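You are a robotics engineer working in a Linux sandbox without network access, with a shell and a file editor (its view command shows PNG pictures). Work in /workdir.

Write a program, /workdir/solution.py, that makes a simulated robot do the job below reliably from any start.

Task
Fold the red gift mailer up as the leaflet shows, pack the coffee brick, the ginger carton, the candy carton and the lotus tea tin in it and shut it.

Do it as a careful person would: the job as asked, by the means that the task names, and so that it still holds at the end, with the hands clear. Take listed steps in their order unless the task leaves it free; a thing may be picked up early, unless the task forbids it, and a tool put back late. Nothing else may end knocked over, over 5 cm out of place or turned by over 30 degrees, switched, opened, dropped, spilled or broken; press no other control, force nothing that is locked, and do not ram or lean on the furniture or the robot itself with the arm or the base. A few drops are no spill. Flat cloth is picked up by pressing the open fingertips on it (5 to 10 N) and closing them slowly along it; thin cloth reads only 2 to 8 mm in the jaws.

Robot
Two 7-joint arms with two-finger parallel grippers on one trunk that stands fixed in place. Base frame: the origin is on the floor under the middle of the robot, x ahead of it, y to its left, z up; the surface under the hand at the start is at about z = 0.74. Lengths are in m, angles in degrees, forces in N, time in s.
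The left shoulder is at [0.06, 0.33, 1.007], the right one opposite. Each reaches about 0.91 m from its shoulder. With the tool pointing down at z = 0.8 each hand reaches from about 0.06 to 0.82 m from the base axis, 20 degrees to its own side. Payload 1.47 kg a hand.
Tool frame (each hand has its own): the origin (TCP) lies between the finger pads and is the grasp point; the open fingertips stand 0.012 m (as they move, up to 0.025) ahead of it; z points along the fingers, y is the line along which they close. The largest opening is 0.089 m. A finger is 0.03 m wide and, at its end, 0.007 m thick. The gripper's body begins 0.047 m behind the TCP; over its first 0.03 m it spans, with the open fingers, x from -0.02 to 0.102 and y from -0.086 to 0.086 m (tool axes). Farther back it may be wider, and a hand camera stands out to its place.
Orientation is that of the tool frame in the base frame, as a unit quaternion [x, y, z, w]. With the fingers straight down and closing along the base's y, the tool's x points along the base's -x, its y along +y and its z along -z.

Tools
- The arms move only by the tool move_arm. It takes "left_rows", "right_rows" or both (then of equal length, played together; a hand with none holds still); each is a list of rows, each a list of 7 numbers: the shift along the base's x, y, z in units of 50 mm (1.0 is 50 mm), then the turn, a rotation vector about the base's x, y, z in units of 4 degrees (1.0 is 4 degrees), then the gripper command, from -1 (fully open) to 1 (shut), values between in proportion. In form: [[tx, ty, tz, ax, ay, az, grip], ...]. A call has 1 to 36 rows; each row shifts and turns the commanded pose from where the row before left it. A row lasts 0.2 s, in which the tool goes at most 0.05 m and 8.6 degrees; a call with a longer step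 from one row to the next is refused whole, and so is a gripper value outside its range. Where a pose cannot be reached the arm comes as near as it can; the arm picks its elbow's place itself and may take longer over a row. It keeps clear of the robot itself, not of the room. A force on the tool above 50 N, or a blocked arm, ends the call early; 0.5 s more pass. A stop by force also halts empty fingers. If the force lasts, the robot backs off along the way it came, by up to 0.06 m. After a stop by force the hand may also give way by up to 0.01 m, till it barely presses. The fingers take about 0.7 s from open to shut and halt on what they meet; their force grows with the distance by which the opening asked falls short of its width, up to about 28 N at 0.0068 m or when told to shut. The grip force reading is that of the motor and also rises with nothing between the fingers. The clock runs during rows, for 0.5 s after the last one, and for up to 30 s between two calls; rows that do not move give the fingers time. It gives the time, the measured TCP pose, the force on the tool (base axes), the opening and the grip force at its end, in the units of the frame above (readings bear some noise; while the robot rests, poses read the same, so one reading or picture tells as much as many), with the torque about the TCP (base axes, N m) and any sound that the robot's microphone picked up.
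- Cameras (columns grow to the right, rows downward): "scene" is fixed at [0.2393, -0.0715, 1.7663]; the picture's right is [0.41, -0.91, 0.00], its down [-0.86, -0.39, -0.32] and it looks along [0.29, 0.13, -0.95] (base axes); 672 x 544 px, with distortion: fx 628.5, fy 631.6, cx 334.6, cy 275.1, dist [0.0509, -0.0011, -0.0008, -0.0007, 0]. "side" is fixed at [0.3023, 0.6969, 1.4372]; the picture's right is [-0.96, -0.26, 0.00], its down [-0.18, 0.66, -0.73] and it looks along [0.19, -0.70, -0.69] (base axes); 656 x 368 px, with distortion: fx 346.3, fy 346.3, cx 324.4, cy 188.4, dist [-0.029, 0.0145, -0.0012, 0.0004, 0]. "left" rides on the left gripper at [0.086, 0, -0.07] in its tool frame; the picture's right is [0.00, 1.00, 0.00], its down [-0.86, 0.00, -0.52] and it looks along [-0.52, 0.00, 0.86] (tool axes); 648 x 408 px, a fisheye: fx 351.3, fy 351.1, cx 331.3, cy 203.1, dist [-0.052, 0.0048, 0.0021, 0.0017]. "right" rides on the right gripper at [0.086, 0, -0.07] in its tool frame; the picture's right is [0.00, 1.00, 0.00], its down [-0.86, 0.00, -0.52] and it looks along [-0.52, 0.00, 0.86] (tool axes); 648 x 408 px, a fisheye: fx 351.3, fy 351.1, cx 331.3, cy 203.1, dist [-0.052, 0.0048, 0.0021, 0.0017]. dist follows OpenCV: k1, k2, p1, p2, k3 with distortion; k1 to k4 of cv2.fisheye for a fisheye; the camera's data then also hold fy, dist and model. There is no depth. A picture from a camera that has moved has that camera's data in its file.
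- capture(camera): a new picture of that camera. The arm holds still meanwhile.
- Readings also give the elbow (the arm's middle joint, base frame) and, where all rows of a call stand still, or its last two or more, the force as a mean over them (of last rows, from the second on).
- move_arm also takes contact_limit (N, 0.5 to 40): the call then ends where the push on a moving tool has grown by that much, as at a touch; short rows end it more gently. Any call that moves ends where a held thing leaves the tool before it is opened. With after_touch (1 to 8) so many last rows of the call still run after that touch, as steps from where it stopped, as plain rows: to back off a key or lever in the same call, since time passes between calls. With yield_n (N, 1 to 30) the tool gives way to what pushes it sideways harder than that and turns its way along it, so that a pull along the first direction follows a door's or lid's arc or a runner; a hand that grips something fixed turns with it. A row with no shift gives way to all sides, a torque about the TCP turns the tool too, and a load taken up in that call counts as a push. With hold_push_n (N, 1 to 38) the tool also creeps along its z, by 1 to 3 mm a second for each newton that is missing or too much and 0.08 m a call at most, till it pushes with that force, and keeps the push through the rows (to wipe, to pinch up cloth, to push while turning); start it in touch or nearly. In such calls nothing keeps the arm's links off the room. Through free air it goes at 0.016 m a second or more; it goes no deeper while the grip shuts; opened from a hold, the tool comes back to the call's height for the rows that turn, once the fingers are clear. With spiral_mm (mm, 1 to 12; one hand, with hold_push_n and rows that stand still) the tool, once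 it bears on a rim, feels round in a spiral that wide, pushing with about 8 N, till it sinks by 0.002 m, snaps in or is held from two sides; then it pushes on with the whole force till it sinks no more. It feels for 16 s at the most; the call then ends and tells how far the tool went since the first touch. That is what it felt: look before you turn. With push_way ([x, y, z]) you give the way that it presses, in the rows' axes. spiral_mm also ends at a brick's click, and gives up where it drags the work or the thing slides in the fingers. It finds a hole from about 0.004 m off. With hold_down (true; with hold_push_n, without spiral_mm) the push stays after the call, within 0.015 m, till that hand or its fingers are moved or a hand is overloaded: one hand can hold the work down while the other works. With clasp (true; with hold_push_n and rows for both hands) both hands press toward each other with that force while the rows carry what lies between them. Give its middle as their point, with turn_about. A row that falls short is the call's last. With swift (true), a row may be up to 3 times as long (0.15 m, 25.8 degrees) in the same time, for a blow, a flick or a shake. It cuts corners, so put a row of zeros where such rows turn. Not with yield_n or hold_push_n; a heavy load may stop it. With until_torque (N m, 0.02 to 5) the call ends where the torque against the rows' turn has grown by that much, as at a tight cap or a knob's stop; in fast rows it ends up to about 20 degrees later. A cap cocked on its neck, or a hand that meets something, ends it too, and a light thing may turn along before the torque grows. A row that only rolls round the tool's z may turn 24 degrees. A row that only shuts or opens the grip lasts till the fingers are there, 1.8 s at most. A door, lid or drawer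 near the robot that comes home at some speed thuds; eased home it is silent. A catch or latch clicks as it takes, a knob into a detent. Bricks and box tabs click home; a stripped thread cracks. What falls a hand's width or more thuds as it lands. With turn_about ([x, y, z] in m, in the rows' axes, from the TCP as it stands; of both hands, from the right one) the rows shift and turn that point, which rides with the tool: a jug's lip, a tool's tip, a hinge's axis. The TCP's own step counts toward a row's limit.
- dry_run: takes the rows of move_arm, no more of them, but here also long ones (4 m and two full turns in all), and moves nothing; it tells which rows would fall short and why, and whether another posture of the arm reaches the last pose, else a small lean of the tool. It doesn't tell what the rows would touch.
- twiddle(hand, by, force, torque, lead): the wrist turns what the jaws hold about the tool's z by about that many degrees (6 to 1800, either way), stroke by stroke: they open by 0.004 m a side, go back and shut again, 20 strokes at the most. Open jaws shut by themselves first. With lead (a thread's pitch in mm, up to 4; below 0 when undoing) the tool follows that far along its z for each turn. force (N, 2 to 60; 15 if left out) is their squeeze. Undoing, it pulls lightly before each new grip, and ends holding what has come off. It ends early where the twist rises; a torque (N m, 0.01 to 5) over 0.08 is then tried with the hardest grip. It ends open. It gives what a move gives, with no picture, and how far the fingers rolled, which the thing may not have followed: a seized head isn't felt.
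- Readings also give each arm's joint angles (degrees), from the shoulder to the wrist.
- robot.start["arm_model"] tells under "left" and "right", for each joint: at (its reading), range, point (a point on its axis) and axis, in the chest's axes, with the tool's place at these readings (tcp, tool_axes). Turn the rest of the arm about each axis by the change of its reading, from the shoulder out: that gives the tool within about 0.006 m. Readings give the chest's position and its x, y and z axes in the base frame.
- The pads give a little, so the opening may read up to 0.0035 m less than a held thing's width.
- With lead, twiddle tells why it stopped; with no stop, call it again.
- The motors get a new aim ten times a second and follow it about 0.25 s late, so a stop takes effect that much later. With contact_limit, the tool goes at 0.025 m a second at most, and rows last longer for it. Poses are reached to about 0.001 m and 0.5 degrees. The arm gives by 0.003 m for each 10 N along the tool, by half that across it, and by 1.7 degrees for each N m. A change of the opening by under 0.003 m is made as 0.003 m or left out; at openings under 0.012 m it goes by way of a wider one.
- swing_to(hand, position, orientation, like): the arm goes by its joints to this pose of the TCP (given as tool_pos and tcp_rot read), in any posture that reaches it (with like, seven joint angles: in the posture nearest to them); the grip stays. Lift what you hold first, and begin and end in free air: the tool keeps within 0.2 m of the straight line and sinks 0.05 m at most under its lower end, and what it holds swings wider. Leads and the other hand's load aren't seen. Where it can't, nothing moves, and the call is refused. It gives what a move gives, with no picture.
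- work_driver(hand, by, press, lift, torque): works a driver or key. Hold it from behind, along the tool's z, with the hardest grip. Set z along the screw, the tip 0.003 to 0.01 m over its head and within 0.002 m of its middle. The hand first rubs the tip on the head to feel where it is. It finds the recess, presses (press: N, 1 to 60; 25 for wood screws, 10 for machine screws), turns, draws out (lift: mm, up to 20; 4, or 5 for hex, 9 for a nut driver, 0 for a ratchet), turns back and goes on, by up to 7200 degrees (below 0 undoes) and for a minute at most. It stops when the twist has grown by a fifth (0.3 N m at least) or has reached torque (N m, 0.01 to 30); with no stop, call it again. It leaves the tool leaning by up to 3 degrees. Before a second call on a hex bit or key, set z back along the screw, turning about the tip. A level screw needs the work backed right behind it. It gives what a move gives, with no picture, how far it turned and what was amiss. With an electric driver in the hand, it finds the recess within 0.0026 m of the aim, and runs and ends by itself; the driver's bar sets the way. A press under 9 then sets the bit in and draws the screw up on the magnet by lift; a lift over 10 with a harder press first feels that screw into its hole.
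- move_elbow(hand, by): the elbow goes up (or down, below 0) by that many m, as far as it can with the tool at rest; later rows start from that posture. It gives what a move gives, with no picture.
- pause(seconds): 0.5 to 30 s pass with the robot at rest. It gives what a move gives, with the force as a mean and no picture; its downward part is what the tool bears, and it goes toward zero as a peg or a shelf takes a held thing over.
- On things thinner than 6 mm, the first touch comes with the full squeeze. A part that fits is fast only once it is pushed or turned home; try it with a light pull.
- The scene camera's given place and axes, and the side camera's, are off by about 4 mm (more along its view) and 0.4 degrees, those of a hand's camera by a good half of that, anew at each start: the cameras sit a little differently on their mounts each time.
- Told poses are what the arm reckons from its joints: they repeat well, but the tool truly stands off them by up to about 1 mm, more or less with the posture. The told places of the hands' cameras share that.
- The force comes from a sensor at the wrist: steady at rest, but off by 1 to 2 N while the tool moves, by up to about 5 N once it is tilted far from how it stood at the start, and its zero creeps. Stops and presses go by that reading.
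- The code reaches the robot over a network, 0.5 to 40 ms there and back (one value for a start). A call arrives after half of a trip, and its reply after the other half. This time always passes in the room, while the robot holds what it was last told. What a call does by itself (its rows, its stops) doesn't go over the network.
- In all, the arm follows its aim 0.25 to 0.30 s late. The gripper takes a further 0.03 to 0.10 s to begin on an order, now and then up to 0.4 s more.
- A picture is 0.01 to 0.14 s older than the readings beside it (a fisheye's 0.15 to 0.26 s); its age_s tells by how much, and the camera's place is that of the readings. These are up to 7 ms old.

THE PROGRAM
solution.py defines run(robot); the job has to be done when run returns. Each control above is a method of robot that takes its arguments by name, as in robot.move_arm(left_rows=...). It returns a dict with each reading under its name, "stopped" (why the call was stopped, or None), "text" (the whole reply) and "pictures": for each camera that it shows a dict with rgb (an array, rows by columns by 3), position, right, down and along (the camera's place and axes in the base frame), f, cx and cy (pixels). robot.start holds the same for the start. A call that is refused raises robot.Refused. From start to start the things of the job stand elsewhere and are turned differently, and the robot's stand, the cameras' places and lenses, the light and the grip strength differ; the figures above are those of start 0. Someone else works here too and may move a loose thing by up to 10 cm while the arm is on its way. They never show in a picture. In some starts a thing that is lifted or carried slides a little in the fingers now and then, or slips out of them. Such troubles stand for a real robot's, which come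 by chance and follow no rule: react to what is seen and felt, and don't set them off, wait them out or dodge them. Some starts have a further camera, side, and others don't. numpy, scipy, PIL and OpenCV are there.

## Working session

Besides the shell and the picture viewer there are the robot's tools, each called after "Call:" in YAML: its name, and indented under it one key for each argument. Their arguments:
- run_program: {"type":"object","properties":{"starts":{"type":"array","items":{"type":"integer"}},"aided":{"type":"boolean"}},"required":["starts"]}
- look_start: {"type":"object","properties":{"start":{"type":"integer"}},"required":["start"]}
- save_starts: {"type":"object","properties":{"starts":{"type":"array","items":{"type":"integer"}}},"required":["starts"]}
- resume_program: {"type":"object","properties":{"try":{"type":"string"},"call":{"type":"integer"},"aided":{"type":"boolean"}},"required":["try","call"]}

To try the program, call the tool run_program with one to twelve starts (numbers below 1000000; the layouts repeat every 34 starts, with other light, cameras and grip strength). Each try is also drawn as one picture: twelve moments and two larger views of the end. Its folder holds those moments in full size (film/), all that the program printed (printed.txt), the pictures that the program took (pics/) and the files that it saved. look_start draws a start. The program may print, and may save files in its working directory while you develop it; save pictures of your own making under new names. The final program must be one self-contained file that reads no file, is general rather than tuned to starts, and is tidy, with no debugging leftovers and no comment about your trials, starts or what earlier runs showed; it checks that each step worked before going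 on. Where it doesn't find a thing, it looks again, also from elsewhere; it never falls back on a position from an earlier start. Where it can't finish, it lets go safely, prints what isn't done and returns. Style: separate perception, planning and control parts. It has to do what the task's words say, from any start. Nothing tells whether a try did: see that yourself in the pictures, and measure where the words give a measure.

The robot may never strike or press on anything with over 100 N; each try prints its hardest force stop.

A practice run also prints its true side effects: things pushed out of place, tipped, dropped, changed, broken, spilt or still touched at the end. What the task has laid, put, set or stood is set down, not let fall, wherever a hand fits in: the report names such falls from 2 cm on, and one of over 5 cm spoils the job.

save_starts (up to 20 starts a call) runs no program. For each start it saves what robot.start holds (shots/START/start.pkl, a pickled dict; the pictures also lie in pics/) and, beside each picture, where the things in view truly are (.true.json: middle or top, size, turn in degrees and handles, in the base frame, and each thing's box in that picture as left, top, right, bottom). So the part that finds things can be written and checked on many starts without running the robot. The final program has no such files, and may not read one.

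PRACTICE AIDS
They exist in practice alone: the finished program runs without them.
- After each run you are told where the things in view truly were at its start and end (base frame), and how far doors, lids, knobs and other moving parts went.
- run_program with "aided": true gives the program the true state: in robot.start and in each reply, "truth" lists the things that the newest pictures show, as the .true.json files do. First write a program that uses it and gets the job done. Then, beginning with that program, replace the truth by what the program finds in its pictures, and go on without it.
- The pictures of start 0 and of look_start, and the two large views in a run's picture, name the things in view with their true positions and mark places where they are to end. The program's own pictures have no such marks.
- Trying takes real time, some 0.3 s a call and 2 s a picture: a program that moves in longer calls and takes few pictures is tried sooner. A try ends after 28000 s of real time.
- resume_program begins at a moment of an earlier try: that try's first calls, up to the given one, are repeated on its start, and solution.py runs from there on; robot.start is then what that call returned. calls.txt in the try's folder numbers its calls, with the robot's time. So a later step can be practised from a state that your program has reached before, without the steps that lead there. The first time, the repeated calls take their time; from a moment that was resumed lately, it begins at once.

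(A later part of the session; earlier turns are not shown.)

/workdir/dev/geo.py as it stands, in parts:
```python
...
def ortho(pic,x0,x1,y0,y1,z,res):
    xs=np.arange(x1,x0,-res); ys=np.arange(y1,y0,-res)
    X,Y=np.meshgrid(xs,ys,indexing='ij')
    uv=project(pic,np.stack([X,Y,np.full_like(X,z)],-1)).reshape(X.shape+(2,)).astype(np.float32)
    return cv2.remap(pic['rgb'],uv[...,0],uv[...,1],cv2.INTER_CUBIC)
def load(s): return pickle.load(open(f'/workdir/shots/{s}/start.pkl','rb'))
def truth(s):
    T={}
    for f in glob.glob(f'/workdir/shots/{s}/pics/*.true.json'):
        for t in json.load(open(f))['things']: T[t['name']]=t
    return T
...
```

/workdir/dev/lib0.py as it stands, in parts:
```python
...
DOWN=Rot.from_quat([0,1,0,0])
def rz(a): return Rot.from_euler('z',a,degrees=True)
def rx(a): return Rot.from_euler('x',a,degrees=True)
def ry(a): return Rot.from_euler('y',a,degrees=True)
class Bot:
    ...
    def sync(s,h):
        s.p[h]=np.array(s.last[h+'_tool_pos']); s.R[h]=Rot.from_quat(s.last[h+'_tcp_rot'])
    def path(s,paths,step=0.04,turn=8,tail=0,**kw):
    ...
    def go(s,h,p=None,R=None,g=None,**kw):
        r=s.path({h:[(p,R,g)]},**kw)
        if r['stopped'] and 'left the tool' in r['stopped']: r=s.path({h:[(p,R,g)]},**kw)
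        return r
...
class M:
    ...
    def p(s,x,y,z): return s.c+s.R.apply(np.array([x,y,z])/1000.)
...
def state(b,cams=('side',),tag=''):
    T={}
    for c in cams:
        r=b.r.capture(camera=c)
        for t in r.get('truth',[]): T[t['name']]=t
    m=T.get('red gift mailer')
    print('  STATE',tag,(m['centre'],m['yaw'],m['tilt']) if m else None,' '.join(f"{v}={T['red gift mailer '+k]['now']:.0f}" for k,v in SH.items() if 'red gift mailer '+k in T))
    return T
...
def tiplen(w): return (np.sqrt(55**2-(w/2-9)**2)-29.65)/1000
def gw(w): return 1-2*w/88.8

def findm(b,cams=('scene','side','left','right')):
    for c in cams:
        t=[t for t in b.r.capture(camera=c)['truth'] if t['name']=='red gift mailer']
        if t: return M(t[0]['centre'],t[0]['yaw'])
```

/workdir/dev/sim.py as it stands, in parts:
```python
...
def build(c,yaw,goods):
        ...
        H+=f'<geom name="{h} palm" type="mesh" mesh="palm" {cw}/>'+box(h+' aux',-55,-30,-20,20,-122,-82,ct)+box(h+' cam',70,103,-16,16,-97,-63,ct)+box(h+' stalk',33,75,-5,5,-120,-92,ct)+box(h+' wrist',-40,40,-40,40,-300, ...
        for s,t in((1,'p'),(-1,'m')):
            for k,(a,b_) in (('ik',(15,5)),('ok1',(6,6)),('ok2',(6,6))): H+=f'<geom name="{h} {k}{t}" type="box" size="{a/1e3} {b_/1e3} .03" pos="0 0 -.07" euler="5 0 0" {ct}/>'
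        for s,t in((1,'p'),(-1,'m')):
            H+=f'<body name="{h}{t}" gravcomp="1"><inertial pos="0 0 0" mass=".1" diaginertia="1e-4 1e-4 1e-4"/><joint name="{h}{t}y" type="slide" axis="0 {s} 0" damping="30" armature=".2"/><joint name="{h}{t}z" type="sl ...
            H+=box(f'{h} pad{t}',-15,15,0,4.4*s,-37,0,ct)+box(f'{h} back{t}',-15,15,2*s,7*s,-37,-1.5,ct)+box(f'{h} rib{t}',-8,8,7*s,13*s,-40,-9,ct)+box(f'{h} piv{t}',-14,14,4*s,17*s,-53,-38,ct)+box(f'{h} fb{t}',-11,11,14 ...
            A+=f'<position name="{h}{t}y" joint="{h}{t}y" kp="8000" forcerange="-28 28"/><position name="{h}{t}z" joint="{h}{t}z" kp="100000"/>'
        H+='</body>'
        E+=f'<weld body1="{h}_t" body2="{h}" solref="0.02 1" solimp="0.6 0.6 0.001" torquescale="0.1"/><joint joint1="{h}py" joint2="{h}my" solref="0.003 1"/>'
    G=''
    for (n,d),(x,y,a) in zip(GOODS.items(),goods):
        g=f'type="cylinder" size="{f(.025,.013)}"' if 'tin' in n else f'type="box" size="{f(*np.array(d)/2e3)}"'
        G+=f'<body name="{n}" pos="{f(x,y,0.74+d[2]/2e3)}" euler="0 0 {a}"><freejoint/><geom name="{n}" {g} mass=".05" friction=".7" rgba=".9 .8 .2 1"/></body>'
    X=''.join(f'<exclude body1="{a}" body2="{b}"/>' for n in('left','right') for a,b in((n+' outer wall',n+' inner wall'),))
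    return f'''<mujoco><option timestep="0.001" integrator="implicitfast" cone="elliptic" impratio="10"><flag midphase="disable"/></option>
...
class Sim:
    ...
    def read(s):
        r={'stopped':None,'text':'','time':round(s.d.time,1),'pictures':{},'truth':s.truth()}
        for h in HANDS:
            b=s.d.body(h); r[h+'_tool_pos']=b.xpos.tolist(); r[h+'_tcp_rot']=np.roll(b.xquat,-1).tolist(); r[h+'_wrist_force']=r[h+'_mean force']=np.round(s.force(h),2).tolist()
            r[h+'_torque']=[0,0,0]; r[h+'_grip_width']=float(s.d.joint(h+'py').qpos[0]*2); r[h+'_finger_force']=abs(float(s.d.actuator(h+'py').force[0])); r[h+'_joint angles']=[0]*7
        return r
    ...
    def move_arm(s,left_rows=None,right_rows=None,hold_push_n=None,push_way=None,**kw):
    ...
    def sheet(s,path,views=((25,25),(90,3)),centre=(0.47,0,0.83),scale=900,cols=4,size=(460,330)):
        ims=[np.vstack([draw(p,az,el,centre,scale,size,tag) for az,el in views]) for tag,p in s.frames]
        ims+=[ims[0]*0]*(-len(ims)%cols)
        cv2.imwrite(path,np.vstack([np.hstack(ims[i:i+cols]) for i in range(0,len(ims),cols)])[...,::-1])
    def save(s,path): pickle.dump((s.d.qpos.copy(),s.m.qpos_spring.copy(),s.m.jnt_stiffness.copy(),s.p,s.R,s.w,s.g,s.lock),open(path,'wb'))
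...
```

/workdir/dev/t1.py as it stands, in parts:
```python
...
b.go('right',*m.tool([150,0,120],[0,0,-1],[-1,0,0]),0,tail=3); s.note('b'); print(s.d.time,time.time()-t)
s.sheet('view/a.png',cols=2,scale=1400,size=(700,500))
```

```bash
cd /workdir; python - <<'E'
import sys; sys.path.insert(0,'/workdir/dev')
from geo import *
for k in range(34):
    T=truth(k); m=T['red gift mailer']; s=load(k)
    print(k,np.round(m['centre'][:2],2),round(m['yaw']),'side' if 'side' in s['pictures'] else '    ',' '.join(f"{n[:3]}({T[n]['centre'][0]:.2f},{T[n]['centre'][1]:.2f})" for n in ('coffee brick','ginger carton','candy carton','lotus tea tin') if n in T),[n for n in T if 'mailer' not in n and n not in ('coffee brick','ginger carton','candy carton','lotus tea tin') and 'goal' not in n])
E
```

```text
0 [0.43 0.04] -93 side cof(0.42,0.36) gin(0.57,0.28) can(0.41,-0.35) lot(0.60,-0.23) []
1 [ 0.56 -0.06] -37 side cof(0.41,0.24) gin(0.61,0.30) can(0.61,-0.45) lot(0.50,-0.45) []
2 [0.42 0.09] -66 side cof(0.53,0.43) gin(0.44,0.45) can(0.60,-0.22) lot(0.51,-0.28) []
3 [ 0.54 -0.19] 129 side cof(0.42,0.14) gin(0.53,0.20) can(0.46,-0.49) lot(0.56,-0.47) []
4 [ 0.45 -0.09] -107 side cof(0.48,0.26) gin(0.58,0.23) can(0.56,-0.45) lot(0.73,-0.30) []
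5 [ 0.49 -0.09] -95 side cof(0.67,0.17) gin(0.43,0.20) can(0.59,-0.40) lot(0.68,-0.36) []
6 [0.58 0.02] 122 side cof(0.53,0.37) gin(0.72,0.32) can(0.57,-0.35) lot(0.66,-0.42) []
7 [ 0.57 -0.01] -70 side cof(0.79,0.27) gin(0.66,0.33) can(0.51,-0.33) lot(0.81,-0.22) []
8 [ 0.44 -0.04] -74 side cof(0.54,0.24) gin(0.36,0.33) can(0.39,-0.43) lot(0.55,-0.47) []
9 [ 0.52 -0.01] -39 side cof(0.39,0.25) gin(0.59,0.31) can(0.39,-0.32) lot(0.43,-0.50) []
10 [ 0.52 -0.03] -30 side cof(0.48,0.30) gin(0.66,0.32) can(0.39,-0.30) lot(0.56,-0.28) []
11 [ 0.45 -0.14] 33 side cof(0.42,0.23) gin(0.74,0.20) can(0.60,-0.38) lot(0.45,-0.45) []
12 [ 0.46 -0.07] -56 side cof(0.49,0.30) gin(0.36,0.21) can(0.30,-0.39) lot(0.50,-0.38) []
13 [0.58 0.07] -78 side cof(0.51,0.42) gin(0.63,0.31) can(0.68,-0.19) lot(0.56,-0.26) []
14 [ 0.59 -0.16] 12 side cof(0.66,0.18) gin(0.42,0.18) can(0.41,-0.46) lot(0.39,-0.31) []
15 [0.6  0.07] 34 side cof(0.36,0.37) gin(0.73,0.30) can(0.52,-0.43) lot(0.49,-0.26) []
16 [0.52 0.04] 1 side cof(0.37,0.48) gin(0.73,0.32) can(0.61,-0.13) lot(0.55,-0.30) []
17 [ 0.64 -0.04] 89 side cof(0.39,0.28) gin(0.60,0.31) can(0.38,-0.37) lot(0.58,-0.35) []
18 [0.52 0.  ] -96 side cof(0.50,0.30) gin(0.66,0.24) can(0.72,-0.42) lot(0.63,-0.21) []
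19 [ 0.58 -0.02] -15 side cof(0.49,0.29) gin(0.65,0.38) can(0.52,-0.30) lot(0.45,-0.18) []
20 [0.54 0.02] -114 side cof(0.49,0.37) gin(0.72,0.34) can(0.54,-0.32) lot(0.71,-0.23) []
21 [ 0.41 -0.11] -84 side cof(0.58,0.19) gin(0.68,0.16) can(0.49,-0.42) lot(0.72,-0.35) []
22 [ 0.56 -0.17] -42 side cof(0.41,0.08) gin(0.70,0.28) can(0.44,-0.39) lot(0.56,-0.44) []
23 [ 0.47 -0.12] -82 side cof(0.51,0.21) gin(0.43,0.33) can(0.39,-0.42) lot(0.63,-0.45) []
24 [0.45 0.02] -75 side cof(0.38,0.37) gin(0.57,0.32) can(0.45,-0.32) lot(0.65,-0.43) []
25 [0.5  0.06] -158 side cof(0.34,0.28) gin(0.40,0.43) can(0.33,-0.31) lot(0.64,-0.28) []
26 [ 0.47 -0.  ] -99 side cof(0.63,0.23) gin(0.45,0.36) can(0.48,-0.33) lot(0.46,-0.42) []
27 [ 0.53 -0.11] -69 side cof(0.60,0.16) gin(0.56,0.27) can(0.73,-0.53) lot(0.56,-0.42) []
28 [0.55 0.09] -86 side cof(0.50,0.40) gin(0.70,0.36) can(0.49,-0.38) lot(0.73,-0.16) []
29 [0.44 0.06] -89 side cof(0.42,0.44) gin(0.57,0.29) can(0.55,-0.38) lot(0.69,-0.24) []
30 [0.45 0.03] -85 side cof(0.48,0.33) gin(0.61,0.28) can(0.52,-0.26) lot(0.70,-0.30) []
31 [0.52 0.09] -87 side cof(0.71,0.32) gin(0.73,0.45) can(0.42,-0.24) lot(0.71,-0.39) []
32 [ 0.54 -0.06] -101 side cof(0.38,0.24) gin(0.50,0.24) can(0.41,-0.36) lot(0.66,-0.34) []
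33 [0.53 0.03] 160 side cof(0.46,0.26) gin(0.57,0.39) can(0.56,-0.30) lot(0.52,-0.41) []
```

```bash
cd /workdir; python - <<'E'
import sys; sys.path.insert(0,'/workdir/dev')
from geo import *
ims=[]
for k in range(18):
    s=load(k); im=ortho(s['pictures']['scene'],0.1,1.05,-0.65,0.65,0.74,0.004).copy()
    for x in (0.2,0.4,0.6,0.8,1.0): cv2.line(im,(0,int((1.05-x)/0.004)),(8,int((1.05-x)/0.004)),(255,255,0),1)
    cv2.putText(im,str(k),(12,16),0,0.6,(0,255,255),2); ims.append(im)
cv2.imwrite('view/a.png',np.vstack([np.hstack(ims[i:i+6]) for i in range(0,18,6)])[...,::-1])
E
```

```text
(no output)
```

View /workdir/view/a.png

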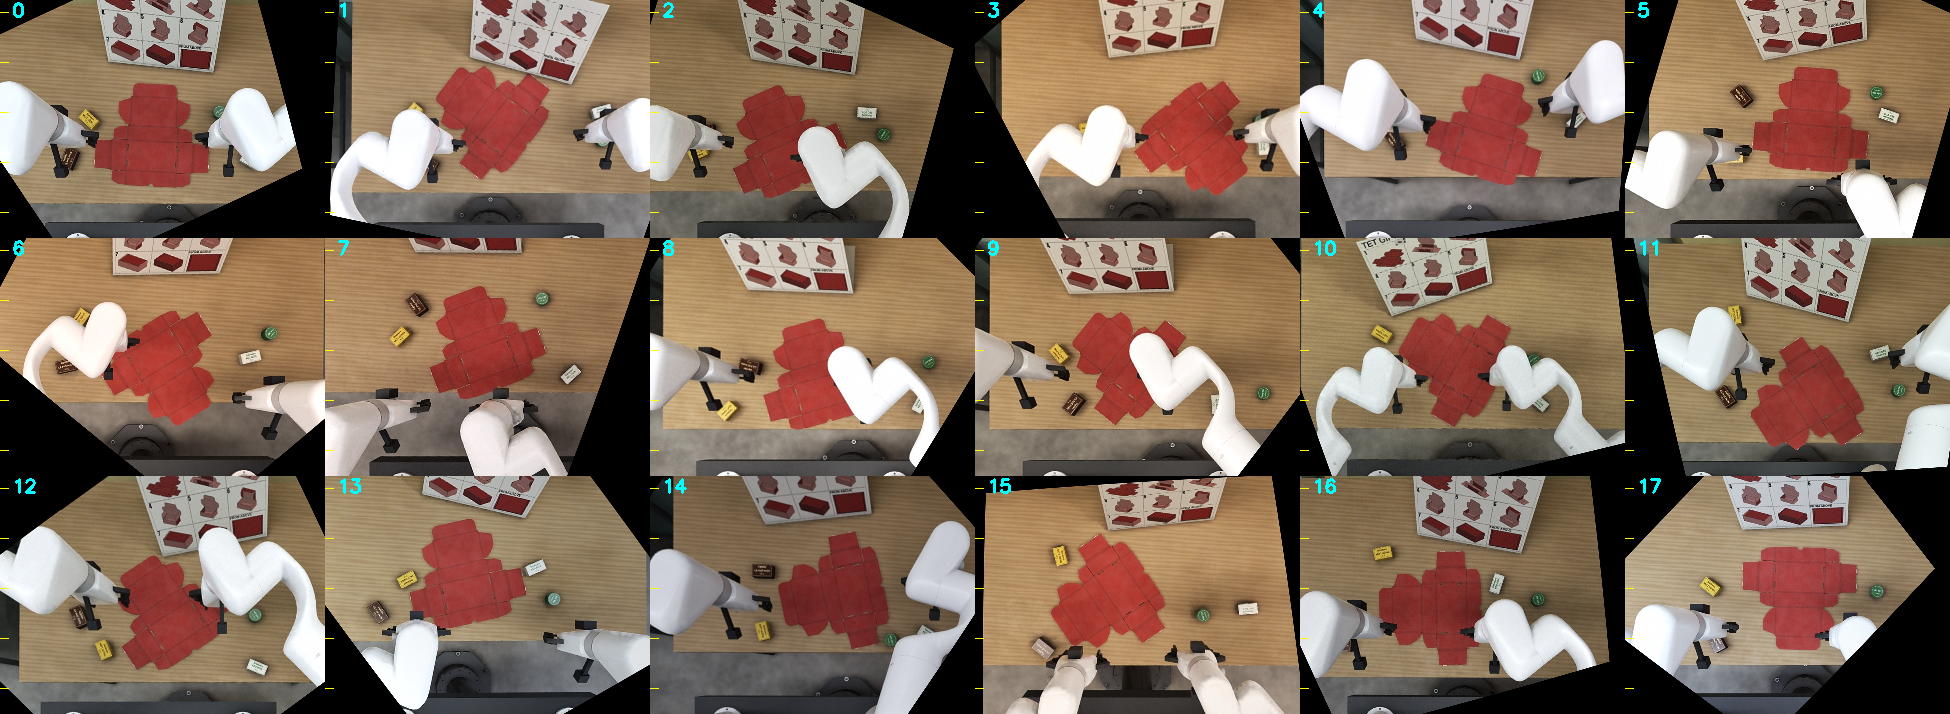

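```bash
cd /workdir; cat >> dev/lib0.py <<'E'
def sd(a): return np.sin(np.radians(a))
def cd(a): return np.cos(np.radians(a))
def pose(m,pt,z,x,w=0,at=(0,0)):
    """tool z and tool x (camera side) in mailer axes; pt is where the tip point (at = tool x,y offset in mm) goes"""
    z=np.array(z,float); z/=np.linalg.norm(z); x=np.array(x,float); x-=z*(x@z); x/=np.linalg.norm(x)
    R=m.R*Rot.from_matrix(np.stack([x,np.cross(z,x),z],1))
    return m.p(*pt)-R.apply([at[0]/1e3,at[1]/1e3,tiplen(w)]),R,(gw(w) if w>0 else 1.0)
def where(b,m,h,w=0,at=(0,0)):
    L=b.last; p=np.array(L[h+'_tool_pos'])+Rot.from_quat(L[h+'_tcp_rot']).apply([at[0]/1e3,at[1]/1e3,tiplen(w)])
    return m.R.inv().apply(p-m.c)*1000
def force(b,m,h):
    L=b.last; return m.R.inv().apply(L.get(h+'_mean force',L[h+'_wrist_force']))
def rp(b,m,h,tag='',w=0,at=(0,0)):
    print(tag,h[0],'t',b.last['time'],'at',np.round(where(b,m,h,w,at),1),'F',np.round(force(b,m,h),1),'w',round(b.last[h+'_grip_width']*1000,1),b.last['stopped'] or '')
def outward(b):
    """both cameras to the outside, by way of inward and forward"""
    for k in range(3):
        rows={h:[[0,0,0,0,0,s*22.5/4,b.g[h]]]*4 for h,s in(('left',1),('right',-1))} if k else None
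        if k==0:
            b.path({h:[([0.40,s*0.27,1.0],DOWN,None)] for h,s in(('left',1),('right',-1))})
    b.last=b.r.move_arm(**{h+'_rows':[[0,0,0,0,0,s*22.5/4,b.g[h]]]*12 for h,s in(('left',1),('right',-1))})
    for h,s in(('left',1),('right',-1)): b.R[h]=rz(270*s)*b.R[h]
def note(b,tag,cams=('side',)):
    if hasattr(b.r,'note'): b.r.note(tag)
    else: return state(b,cams,tag)
def joints(b): print('   joints',b.last['left_joint angles'],b.last['right_joint angles'])
E
cat > dev/e2.py <<'E'
def flift(b,m,h,s,edge,hinge,path,F0,W=40):
    """s: side of the flap (-1 front, +1 back)."""
    Z=[0,s*sd(1),-cd(1)]; X=[0,s,0]; AT=(-15,0)
    def P(y,z): return pose(m,[0,s*y,z],Z,X,W,AT)
    b.go(h,*P(edge+4,15)); b.go(h,*P(edge+4,1.5),step=0.005,tail=2); f0=force(b,m,h); z=1.5
    while force(b,m,h)[2]-f0[2]<1.0 and z>-3:
        z-=0.6; b.go(h,*P(edge+4,z),tail=2); rp(b,m,h,'down',W,AT)
    y=edge+4
    while (force(b,m,h)-f0)[1]*s<F0 and y>edge-12:
        y-=1.5; b.go(h,*P(y,z),step=0.001,tail=2); rp(b,m,h,'in',W,AT)
    e=where(b,m,h,W,AT); print('edge',e,'cmd',y,z)
    pre=s*e[1]-y
    for seg in path:
        b.path({h:[P(s*e[1]+dy-pre*k*cd(a),e[2]+dz-pre*k*sd(a)) for dy,dz,a,k in seg]},tail=2); rp(b,m,h,'arc',W,AT); note(b,'arc')
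def run(robot):
    b=Bot(robot); m=M([0.52,0.04],1) if hasattr(robot,'note') else findm(b); print(m.c)
    outward(b); joints(b)
    ZL=[0,-sd(25),-cd(25)]; AT=(15,0)
    b.path({'left':[pose(m,[0,25,40],ZL,[0,1,0],50,AT)],'right':[pose(m,[0,-123,60],[0,0,-1],[0,-1,0],40,(-15,0))]},tail=1); joints(b)
    b.go('left',*pose(m,[0,25,4],ZL,[0,1,0],50,AT),step=0.01,tail=1)
    b.go('left',*pose(m,[0,25,-3.5],ZL,[0,1,0],50,AT),step=0.002,tail=2); rp(b,m,'left','hold',50,AT)
    arc=[[(58.5*(cd(t)-1),58.5*sd(t),t,1) for t in np.arange(t0+2.5,t0+15.1,2.5)] for t0 in (0,15,30)]
    flift(b,m,'right',-1,119,60.5,arc,12); joints(b); rp(b,m,'left','hold',50,AT)
    b.go('right',*pose(m,[0,-135,45],[0,0,-1],[0,-1,0],40,(-15,0)),step=0.01,tail=2); note(b,'free')
E
cat > dev/go.py <<'E'
import sys,time; sys.path.insert(0,'dev')
from sim import *
src=open('dev/lib0.py').read()+open(sys.argv[1]).read(); exec(src)
s=Sim(**eval(sys.argv[2] if len(sys.argv)>2 else 'dict(c=(0.52,0.04),yaw=1)'))
if len(sys.argv)>3 and sys.argv[3]!='-': s.load(sys.argv[3])
run(s); s.save('/tmp/last.pkl')
s.sheet('view/a.png',**eval(sys.argv[4] if len(sys.argv)>4 else 'dict(views=((0,5),),centre=(0.5,0.04,0.85))'))
E
python dev/go.py dev/e2.py; cat dev/lib0.py dev/e2.py > solution.py
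```

```text
[0.52 0.04 0.74]
   joints [0, 0, 0, 0, 0, 0, 0] [0, 0, 0, 0, 0, 0, 0]
   joints [0, 0, 0, 0, 0, 0, 0] [0, 0, 0, 0, 0, 0, 0]
hold l t 8.2 at [-0.7 25.4  2.4] F [ 1.  -8.1 41.5] w 50.0 
down r t 11.1 at [  -0.2 -123.1    0.8] F [0. 0. 0.] w 40.0 
down r t 12.0 at [  -0.2 -123.     0.3] F [0. 0. 0.] w 40.0 
down r t 12.9 at [  -0.2 -122.6   -0. ] F [-0.1  0.   0.4] w 40.0 
down r t 13.8 at [  -0.2 -122.6   -0. ] F [-0.  -0.   4.5] w 40.0 
in r t 14.9 at [  -0.1 -121.3   -0. ] F [-0.1 -1.8  4.5] w 40.0 
in r t 16.0 at [  -0.1 -119.8   -0. ] F [-0.1 -1.8  4.5] w 40.0 
in r t 17.1 at [  -0.  -118.3   -0. ] F [-0.  -1.8  4.5] w 40.0 
in r t 18.2 at [  -0.  -117.8   -0. ] F [-0.2 -4.4  7.2] w 40.0 
in r t 19.3 at [  -0.  -115.3   -0. ] F [-0.1 -1.7  4.5] w 40.0 
in r t 20.4 at [  -0.  -115.3   -0. ] F [-0.1 -5.2  8.6] w 40.0 
in r t 21.5 at [  -0.  -115.2   -0.1] F [-0.1 -7.3 13.1] w 40.0 
in r t 22.6 at [  -0.  -115.2   -0.1] F [-0.1 -8.7 17.5] w 40.0 
in r t 23.7 at [  -0.  -115.2   -0.1] F [-0.1 -9.6 21.5] w 40.0 
in r t 24.8 at [  -0.  -115.2   -0.1] F [-0.1 -9.9 25.2] w 40.0 
in r t 25.9 at [  -0.  -115.2   -0.1] F [-0.1 -9.7 28.4] w 40.0 
edge [  -0.0167 -115.2347   -0.1195] cmd 106.5 -0.8999999999999999
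arc r t 27.8 at [  -0.  -105.4   12.4] F [0. 0. 0.] w 40.0 
[arc] [0.5195, 0.0446, 0.7413] 1.0 0  lock [] gap -40
       l.padm-base:20.8, l.padp-base:21.1, r.backm-F:3.2, r.backp-F:3.1, r.padm-F:3.2, r.padm-table:13.1, r.padp-F:3.1, r.padp-table:13.0
arc r t 29.7 at [  -0.  -102.6   23.3] F [0. 0. 0.] w 40.0 
[arc] [0.5195, 0.0446, 0.7413] 1.0 0  lock [] gap -3
       l.padm-base:7.1, l.padp-base:7.0
arc r t 31.6 at [  0.  -93.   34.5] F [0. 0. 0.] w 40.0 
[arc] [0.5195, 0.0445, 0.7413] 1.0 0  lock [] gap 0
       l.padm-base:7.0, l.padp-base:7.0
   joints [0, 0, 0, 0, 0, 0, 0] [0, 0, 0, 0, 0, 0, 0]
hold l t 31.6 at [-1.3 36.2  2.6] F [ 0.   1.2 14.1] w 50.0 
[free] [0.5195, 0.0445, 0.7413] 1.0 0  lock [] gap 0
       l.padm-base:7.0, l.padp-base:7.1
```

Call:
run_program:
  starts: [16]
  aided: true

```text
start 16: the program crashed; ended at 33 s after 21 calls; force stops 0; side effects: tet box is still touched; tet box front is still touched; picture: runs/016_start16/film.png
truly, at the start (base frame, m): red gift mailer middle [0.518, 0.045, 0.741], turned 1.0 degrees; coffee brick middle [0.369, 0.478, 0.753], turned -95.0 degrees; red gift mailer inside top [0.518, 0.049, 0.743], turned 1.0 degrees; ginger carton middle [0.731, 0.316, 0.752], turned -78.0 degrees; candy carton middle [0.612, -0.134, 0.751], turned -17.0 degrees; lotus tea tin middle [0.55, -0.296, 0.753], turned -163.0 degrees; red gift mailer left front ear middle [0.393, -0.046, 0.741], turned to -0.0 degrees (shut 90.0, open 0.0); red gift mailer left lid wing middle [0.4, 0.222, 0.741], turned to 0.0 degrees (shut 90.0, open 0.0); red gift mailer left outer wall middle [0.385, 0.042, 0.741], turned to -0.0 degrees (shut 90.0, open 0.0); red gift mailer left wall top middle [0.352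, 0.041, 0.741], turned to 0.0 degrees (shut 90.0, open 0.0); red gift mailer left inner wall middle [0.32, 0.041, 0.741], turned to 0.0 degrees (shut 90.0, open 0.0); red gift mailer front wall middle [0.52, -0.045, 0.741], turned to 0.0 degrees (shut 90.0, open 0.0); red gift mailer left back ear middle [0.389, 0.131, 0.741], turned to 0.0 degrees (shut 90.0, open 0.0); red gift mailer lid middle [0.514, 0.224, 0.741], turned to -0.0 degrees (shut 90.0, open 0.0); red gift mailer tuck flap middle [0.512, 0.308, 0.741], turned to -0.0 degrees (shut 90.0, open 0.0); red gift mailer back wall middle [0.516, 0.135, 0.741], turned to -0.0 degrees (shut 90.0, open 0.0)
truly, at the end (base frame, m): red gift mailer middle [0.518, 0.047, 0.742], turned 1.0 degrees; coffee brick middle [0.369, 0.478, 0.753], turned -95.0 degrees; red gift mailer inside top [0.518, 0.051, 0.743], turned 1.0 degrees; ginger carton middle [0.731, 0.316, 0.752], turned -78.0 degrees; candy carton middle [0.612, -0.134, 0.751], turned -17.0 degrees; lotus tea tin middle [0.55, -0.296, 0.753], turned -163.0 degrees; red gift mailer front wall middle [0.52, -0.043, 0.746], turned to 9.0 degrees (shut 90.0, open 0.0); red gift mailer back wall middle [0.516, 0.137, 0.742], turned to 0.0 degrees (shut 90.0, open 0.0); red gift mailer right outer wall middle [0.651, 0.049, 0.742], turned to 0.0 degrees (shut 90.0, open 0.0); red gift mailer right front ear middle [0.646, -0.039, 0.746], turned to 0.0 degrees (shut 90.0, open 0.0); red gift mailer left front ear middle [0.393, -0.044, 0.746], turned to 0.0 degrees (shut 90.0, open 0.0); red gift mailer left outer wall middle [0.385, 0.044, 0.742], turned to 0.0 degrees (shut 90.0, open 0.0); red gift mailer right back ear middle [0.643, 0.138, 0.742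], turned to 0.0 degrees (shut 90.0, open 0.0); red gift mailer left back ear middle [0.39, 0.133, 0.742], turned to 0.0 degrees (shut 90.0, open 0.0); red gift mailer right wall top middle [0.684, 0.05, 0.742], turned to -0.0 degrees (shut 90.0, open 0.0); red gift mailer lid middle [0.515, 0.225, 0.742], turned to -0.0 degrees (shut 90.0, open 0.0)
truly, parts that move: red gift mailer left front ear turns from 90 (shut) to 0 (open) degrees: -0 at the start, -0 to -0 on the way, 0 at the end; red gift mailer left lid wing turns from 90 (shut) to 0 (open) degrees: 0 at the start, 0 to 0 on the way, 0 at the end; red gift mailer left outer wall turns from 90 (shut) to 0 (open) degrees: -0 at the start, -0 to -0 on the way, 0 at the end; red gift mailer left wall top turns from 90 (shut) to 0 (open) degrees: 0 at the start, 0 to 0 on the way, 0 at the end; red gift mailer left inner wall turns from 90 (shut) to 0 (open) degrees: 0 at the start, 0 to 0 on the way, 0 at the end; red gift mailer front wall turns from 90 (shut) to 0 (open) degrees: 0 at the start, 0 to 9 on the way, 9 at the end; red gift mailer left back ear turns from 90 (shut) to 0 (open) degrees: 0 at the start, 0 to 0 on the way, 0 at the end; red gift mailer lid turns from 90 (shut) to 0 (open) degrees: -0 at the start, -0 to -0 on the way, -0 at the end
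[0.52 0.04 0.74]
   joints [4.1, -25.7, 5.0, 136.1, 2.4, 69.4, 98.1] [-14.5, -27.4, 20.7, 135.8, 10.2, 70.4, 90.9]
   joints [11.5, 21.3, 14.1, 122.7, 35.9, 30.4, 84.9] [-3.2, 23.2, 31.7, 115.9, -16.6, 45.3, 127.4]
hold l t 11.0 at [ 1.3 24.8  2.3] F [-2.2  2.2 11.1] w 50.8 
down r t 15.4 at [  -0.2 -122.9    0.6] F [-0.1  0.1  0.1] w 39.6 
down r t 16.6 at [  -0.2 -122.8    0.2] F [-0.2 -0.1  1.2] w 39.6 
in r t 17.9 at [  -0.3 -122.1    0.3] F [-0.  -1.4  2.3] w 40.0 
in r t 19.2 at [  -0.  -120.3    0.4] F [-0.1 -1.6  2.4] w 40.0 
in r t 20.5 at [  -0.3 -119.2    0.4] F [ 0.  -1.6  2.5] w 40.0 
in r t 21.9 at [   0.1 -118.     0.3] F [-0.4 -1.7  2.9] w 39.6 
in r t 23.2 at [  -0.2 -116.8    0.4] F [-0.  -1.4  2.8] w 40.0 
in r t 24.5 at [   0.2 -114.7    0.5] F [-0.3 -1.5  2.6] w 39.6 
in r t 25.9 at [   0.2 -114.2    0.5] F [-0.  -2.2  2.8] w 39.6 
in r t 27.2 at [   0.3 -114.1    0.1] F [-1.6 -4.5  4.2] w 40.0 
in r t 28.5 at [   0.3 -114.1    0.1] F [-1.7 -5.7  4.6] w 40.0 
in r t 29.9 at [   0.3 -113.9    0.2] F [-1.5 -8.   5.2] w 40.0 
in r t 31.2 at [   0.7 -113.4    0. ] F [-1.  -8.5  5. ] w 40.0 
edge [   0.6719 -113.4227    0.0467] cmd 106.5 0.30000000000000004
arc r t 33.3 at [  -0.5 -112.     9.6] F [ 0.4 -6.1 -2.6] w 39.6 
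Traceback (most recent call last):
  File "solution.py", line 126, in run
    flift(b,m,'right',-1,119,60.5,arc,12); joints(b); rp(b,m,'left','hold',50,AT)
    ~~~~~^^^^^^^^^^^^^^^^^^^^^^^^^^^^^^^^
  File "solution.py", line 117, in flift
    b.path({h:[P(s*e[1]+dy-pre*k*cd(a),e[2]+dz-pre*k*sd(a)) for dy,dz,a,k in seg]},tail=2); rp(b,m,h,'arc',W,AT); note(b,'arc')
                                                                                                                  ~~~~^^^^^^^^^
  File "solution.py", line 101, in note
    if hasattr(b.r,'note'): b.r.note(tag)
                            ~~~~~~~~^^^^^
TypeError: Robot.__getattr__.<locals>.call() takes 0 positional arguments but 1 was given
```

```bash
cd /workdir; sed -i "s/hasattr(b.r,'note')/type(b.r).__name__=='Sim'/" dev/lib0.py; sed -i "s/hasattr(robot,'note')/type(robot).__name__=='Sim'/" dev/e2.py; sed -i 's/solref="0.02 1" solimp="0.6 0.6 0.001" torquescale="0.1"/solref="0.034 1" solimp="0.6 0.6 0.001" torquescale="0.15"/' dev/sim.py
python - <<'E'
s=open('/workdir/dev/e2.py').read()
s=s.replace("pose(m,[0,25,-3.5],ZL","pose(m,[0,25,-8],ZL").replace("z-=0.6","z-=0.7")
open('/workdir/dev/e2.py','w').write(s)
E
python dev/go.py dev/e2.py; cat dev/lib0.py dev/e2.py > solution.py
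```

```text
[0.52 0.04 0.74]
   joints [0, 0, 0, 0, 0, 0, 0] [0, 0, 0, 0, 0, 0, 0]
   joints [0, 0, 0, 0, 0, 0, 0] [0, 0, 0, 0, 0, 0, 0]
hold l t 8.8 at [-0.1 24.5  2.5] F [ 0.3 -5.  26. ] w 50.0 
down r t 11.7 at [  -0.2 -123.1    0.7] F [0. 0. 0.] w 40.0 
down r t 12.6 at [   0.2 -122.9    0.2] F [0. 0. 0.] w 40.0 
down r t 13.5 at [   0.1 -122.7   -0. ] F [-0.  -0.2  0.8] w 40.0 
down r t 14.4 at [   0.1 -122.7   -0. ] F [-0.  -0.2  2.6] w 40.0 
in r t 15.5 at [   0.1 -121.5   -0. ] F [ 0.1 -1.   2.6] w 40.0 
in r t 16.6 at [   0. -120.   -0.] F [ 0.  -1.   2.6] w 40.0 
in r t 17.7 at [   0.  -118.5   -0. ] F [ 0.  -1.   2.6] w 40.0 
in r t 18.8 at [   0.  -118.3   -0. ] F [ 0.  -2.4  3.8] w 40.0 
in r t 19.9 at [   0.  -118.3   -0. ] F [ 0.  -3.2  5.3] w 40.0 
in r t 21.0 at [   0.  -118.2   -0. ] F [ 0.  -3.7  6.8] w 40.0 
in r t 22.1 at [   0.  -118.1   -0. ] F [ 0.  -4.1  8.2] w 40.0 
in r t 23.2 at [   0.  -117.9   -0. ] F [ 0.  -4.2  9.4] w 40.0 
in r t 24.3 at [  -0.  -117.5   -0. ] F [-0.  -4.2 10.3] w 40.0 
in r t 25.4 at [  -0.  -117.5   -0. ] F [-0.  -4.1 11.3] w 40.0 
in r t 26.5 at [  -0.  -117.5   -0. ] F [-0.  -3.8 12.2] w 40.0 
edge [  -0.0027 -117.5065   -0.0472] cmd 106.5 -1.2999999999999998
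arc r t 28.4 at [   0.  -102.    14.2] F [0. 0. 0.] w 40.0 
[arc] [0.5199, 0.0427, 0.7413] 1.0 0  lock [] gap -54
       l.padm-base:13.1, l.padp-base:13.1, r.backm-F:1.2, r.backp-F:1.2, r.padm-F:2.4, r.padm-table:7.4, r.padp-F:2.4, r.padp-table:7.4
arc r t 30.3 at [  0.  -99.3  24.2] F [0. 0. 0.] w 40.0 
[arc] [0.5199, 0.0428, 0.7413] 1.0 0  lock [] gap 0
       l.padm-base:8.0, l.padp-base:8.2
arc r t 32.2 at [  0.  -92.4  33.6] F [0. 0. 0.] w 40.0 
[arc] [0.5199, 0.0429, 0.7413] 1.0 0  lock [] gap 0
       l.padm-base:8.0, l.padp-base:8.2
   joints [0, 0, 0, 0, 0, 0, 0] [0, 0, 0, 0, 0, 0, 0]
hold l t 32.2 at [-0.1 35.   2.6] F [-0.2 -2.8 16.2] w 50.0 
[free] [0.5199, 0.0429, 0.7413] 1.0 0  lock [] gap 0
       l.padm-base:8.0, l.padp-base:8.2
```

Call:
run_program:
  starts: [16]
  aided: true

```text
start 16: the program ran to its end; ended at 42 s after 30 calls; force stops 0; side effects: tet box is still touched; picture: runs/017_start16/film.png
truly, at the start (base frame, m): red gift mailer middle [0.518, 0.045, 0.741], turned 1.0 degrees; coffee brick middle [0.369, 0.478, 0.753], turned -95.0 degrees; red gift mailer inside top [0.518, 0.049, 0.743], turned 1.0 degrees; ginger carton middle [0.731, 0.316, 0.752], turned -78.0 degrees; candy carton middle [0.612, -0.134, 0.751], turned -17.0 degrees; lotus tea tin middle [0.55, -0.296, 0.753], turned -163.0 degrees; red gift mailer left front ear middle [0.393, -0.046, 0.741], turned to -0.0 degrees (shut 90.0, open 0.0); red gift mailer left lid wing middle [0.4, 0.222, 0.741], turned to 0.0 degrees (shut 90.0, open 0.0); red gift mailer left outer wall middle [0.385, 0.042, 0.741], turned to -0.0 degrees (shut 90.0, open 0.0); red gift mailer left wall top middle [0.352, 0.041, 0.741], turned to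 0.0 degrees (shut 90.0, open 0.0); red gift mailer left inner wall middle [0.32, 0.041, 0.741], turned to 0.0 degrees (shut 90.0, open 0.0); red gift mailer front wall middle [0.52, -0.045, 0.741], turned to 0.0 degrees (shut 90.0, open 0.0); red gift mailer left back ear middle [0.389, 0.131, 0.741], turned to 0.0 degrees (shut 90.0, open 0.0); red gift mailer lid middle [0.514, 0.224, 0.741], turned to -0.0 degrees (shut 90.0, open 0.0); red gift mailer tuck flap middle [0.512, 0.308, 0.741], turned to -0.0 degrees (shut 90.0, open 0.0); red gift mailer back wall middle [0.516, 0.135, 0.741], turned to -0.0 degrees (shut 90.0, open 0.0)
truly, at the end (base frame, m): red gift mailer middle [0.52, 0.049, 0.741], turned 1.0 degrees; coffee brick middle [0.369, 0.478, 0.753], turned -95.0 degrees; red gift mailer inside top [0.52, 0.053, 0.743], turned 1.0 degrees; ginger carton middle [0.731, 0.316, 0.752], turned -78.0 degrees; candy carton middle [0.612, -0.134, 0.751], turned -17.0 degrees; lotus tea tin middle [0.55, -0.296, 0.753], turned -163.0 degrees; red gift mailer back wall middle [0.518, 0.139, 0.742], turned to 0.0 degrees (shut 90.0, open 0.0); red gift mailer front wall middle [0.521, -0.04, 0.744], turned to 4.4 degrees (shut 90.0, open 0.0); red gift mailer right outer wall middle [0.653, 0.051, 0.742], turned to 0.1 degrees (shut 90.0, open 0.0); red gift mailer left outer wall middle [0.387, 0.047, 0.742], turned to 0.0 degrees (shut 90.0, open 0.0); red gift mailer right back ear middle [0.645, 0.14, 0.742], turned to 0.0 degrees (shut 90.0, open 0.0); red gift mailer left back ear middle [0.391, 0.136, 0.742], turned to 0.0 degrees (shut 90.0, open 0.0); red gift mailer left front ear middle [0.394, -0.041, 0.744], turned to 0.0 degrees (shut 90.0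, open 0.0); red gift mailer right front ear middle [0.648, -0.037, 0.744], turned to 0.0 degrees (shut 90.0, open 0.0); red gift mailer lid middle [0.517, 0.228, 0.742], turned to -0.0 degrees (shut 90.0, open 0.0); red gift mailer right wall top middle [0.685, 0.052, 0.742], turned to -0.0 degrees (shut 90.0, open 0.0)
truly, parts that move: red gift mailer left front ear turns from 90 (shut) to 0 (open) degrees: -0 at the start, -0 to -0 on the way, 0 at the end; red gift mailer left lid wing turns from 90 (shut) to 0 (open) degrees: 0 at the start, 0 to 0 on the way, 0 at the end; red gift mailer left outer wall turns from 90 (shut) to 0 (open) degrees: -0 at the start, -0 to -0 on the way, 0 at the end; red gift mailer left wall top turns from 90 (shut) to 0 (open) degrees: 0 at the start, 0 to 0 on the way, 0 at the end; red gift mailer left inner wall turns from 90 (shut) to 0 (open) degrees: 0 at the start, 0 to 0 on the way, 0 at the end; red gift mailer front wall turns from 90 (shut) to 0 (open) degrees: 0 at the start, 0 to 20.2 on the way, 4.4 at the end; red gift mailer left back ear turns from 90 (shut) to 0 (open) degrees: 0 at the start, 0 to 0 on the way, 0 at the end; red gift mailer lid turns from 90 (shut) to 0 (open) degrees: -0 at the start, -0 to -0 on the way, -0 at the end
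[0.518 0.045 0.74 ]
   joints [4.3, -25.6, 4.7, 136.0, 2.4, 69.5, 98.0] [-14.3, -27.4, 20.8, 135.7, 10.0, 70.3, 90.9]
   joints [11.4, 20.7, 13.5, 123.4, 36.7, 30.8, 83.5] [-2.9, 23.3, 31.9, 115.8, -16.9, 45.6, 128.0]
hold l t 12.8 at [ 1.3 25.1  1.8] F [-5.7  4.1 19.4] w 52.0 
down r t 16.4 at [  -0.4 -123.4    1.1] F [-0.2 -0.1  0.2] w 39.6 
down r t 17.6 at [   0.3 -123.     0.4] F [-0.2  0.2 -0.1] w 39.6 
down r t 18.7 at [   0.3 -122.8    0.3] F [0.1 0.1 1. ] w 40.0 
down r t 19.8 at [   0.2 -122.8    0.3] F [0.6 0.2 1.4] w 40.0 
in r t 21.1 at [  -0.3 -122.2    0.6] F [ 0.5 -1.2  2.2] w 40.0 
in r t 22.5 at [   0.2 -121.2    0.2] F [-0.2 -1.8  2.7] w 40.0 
in r t 23.8 at [   0.5 -119.4    0.2] F [-0.  -2.8  4.1] w 40.0 
in r t 25.1 at [   0.3 -119.2    0.2] F [ 0.1 -2.9  2.6] w 40.0 
in r t 26.5 at [   0.5 -119.3    0.1] F [-1.8 -6.4  4.4] w 40.0 
in r t 27.8 at [   0.6 -119.2    0.1] F [-2.3 -8.   6.4] w 40.4 
in r t 29.1 at [   0.5 -119.2    0.2] F [-1.7 -8.8  5. ] w 40.0 
in r t 30.5 at [   0.7 -119.2    0. ] F [ -3.4 -12.    8. ] w 40.8 
in r t 31.8 at [   1.4 -118.2    0.2] F [ -1.4 -11.1   5.9] w 40.0 
in r t 33.1 at [   1.4 -118.2    0.2] F [ -1.7 -12.4   7.8] w 40.0 
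edge [   1.4188 -118.237     0.2472] cmd 108.0 -1.2999999999999998
arc r t 35.3 at [   0.5 -116.     9.8] F [ 1.1 -9.5 -2. ] w 39.6 
  STATE arc ([0.519, 0.048, 0.741], 1.0, 0) F=9 B=0 L=-0 Ro=0 Rt=-0 Lo=0 rf=0 lf=0 rb=0 lb=0
arc r t 37.4 at [   0.7 -111.8   21.4] F [  0.9 -10.7  -1.9] w 39.6 
  STATE arc ([0.519, 0.049, 0.741], 1.0, 0) F=20 B=0 L=-0 Ro=0 Rt=-0 Lo=0 rf=0 lf=0 rb=0 lb=0
arc r t 39.7 at [  1.  -95.8  34.8] F [-0.4 -0.  -0.3] w 39.6 
  STATE arc ([0.52, 0.049, 0.741], 1.0, 0) F=4 B=0 L=-0 Ro=0 Rt=-0 Lo=0 rf=0 lf=0 rb=0 lb=0
   joints [11.3, 26.4, 14.1, 122.5, 38.8, 26.2, 80.3] [2.5, 28.6, 29.7, 112.3, -20.9, 44.8, 133.4]
hold l t 39.7 at [ 3.6 26.6  1.8] F [-2.7  5.2 17.7] w 51.2 
  STATE free ([0.52, 0.049, 0.741], 1.0, 0) F=4 B=0 L=-0 Ro=0 Rt=-0 Lo=0 rf=0 lf=0 rb=0 lb=0
```

```bash
cd /workdir; cat >> dev/lib0.py <<'E'
def ax(lx=0,ly=0):
    """tool axis for a hand whose body leans by lx degrees toward +x and ly toward +y"""
    return -(rx(-ly)*ry(lx)).apply([0,0,1])
def press(b,h,N,way=(0,0,-1),n=7,hold=True):
    kw=dict(hold_down=True) if hold else {}
    b.last=b.r.move_arm(**{h+'_rows':[[0,0,0,0,0,0,b.g[h]]]*n},hold_push_n=N,push_way=list(map(float,way)),**kw); b.sync(h)
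    if b.last['stopped']: print('  press stopped',b.last['stopped'])
def roll(b,h,deg):
    n=int(np.ceil(abs(deg)/22.5)); v=b.R[h].apply([0,0,1])*deg/n/4
    b.last=b.r.move_arm(**{h+'_rows':[[0,0,0,*map(float,v),b.g[h]]]*n}); b.R[h]=b.R[h]*rz(deg)
def issim(b): return type(b.r).__name__=='Sim'
E
cat > dev/e2.py <<'E'
def front_set(b,m,R=20):
    W=40; AT=(-15,0)
    def P(y,z,a=2): return pose(m,[0,y,z],ax(0,-a),[0,-1,0],W,AT)
    H=lambda z: pose(m,[0,25,z],ax(0,12),[0,1,0],60,(15,0))
    roll(b,'left',-170)
    b.path({'left':[H(40)],'right':[P(-123,40)]},tail=1); joints(b)
    b.path({'left':[H(5)],'right':[P(-123,3)]},step=0.01,tail=1)
    f0=force(b,m,'right')
    press(b,'left',30,n=10); rp(b,m,'left','hold',60,(15,0))
    z=3
    while force(b,m,'right')[2]-f0[2]<0.8 and z>-3:
        z-=0.8; b.go('right',*P(-123,z),tail=2); rp(b,m,'right','down',W,AT)
    y=-123
    while -(force(b,m,'right')-f0)[1]<R and y<-95:
        y+=2.5; b.go('right',*P(y,z),step=0.002,tail=2); rp(b,m,'right','in',W,AT)
    e=where(b,m,'right',W,AT); pre=y-e[1]; k=R/pre; print('edge',e,'pre',pre)
    for t0 in (0,15,30):
        b.path({'right':[P(e[1]+58.5*(1-cd(t))+pre*cd(t)+3.4/k*sd(t),e[2]+58.5*sd(t)-pre*sd(t)+3.4/k*cd(t)*min(1,t/15)) for t in np.arange(t0+2.5,t0+15.1,2.5)]},tail=2); rp(b,m,'right','arc',W,AT); note(b,'arc')
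    rp(b,m,'left','hold',60,(15,0))
    b.go('right',*P(-135,30),step=0.01,tail=2); note(b,'free')
def run(robot):
    b=Bot(robot); m=M([0.45,0],-90) if issim(b) else findm(b); print(m.c)
    front_set(b,m)
E
cat dev/lib0.py dev/e2.py > solution.py
```

```text
(no output)
```

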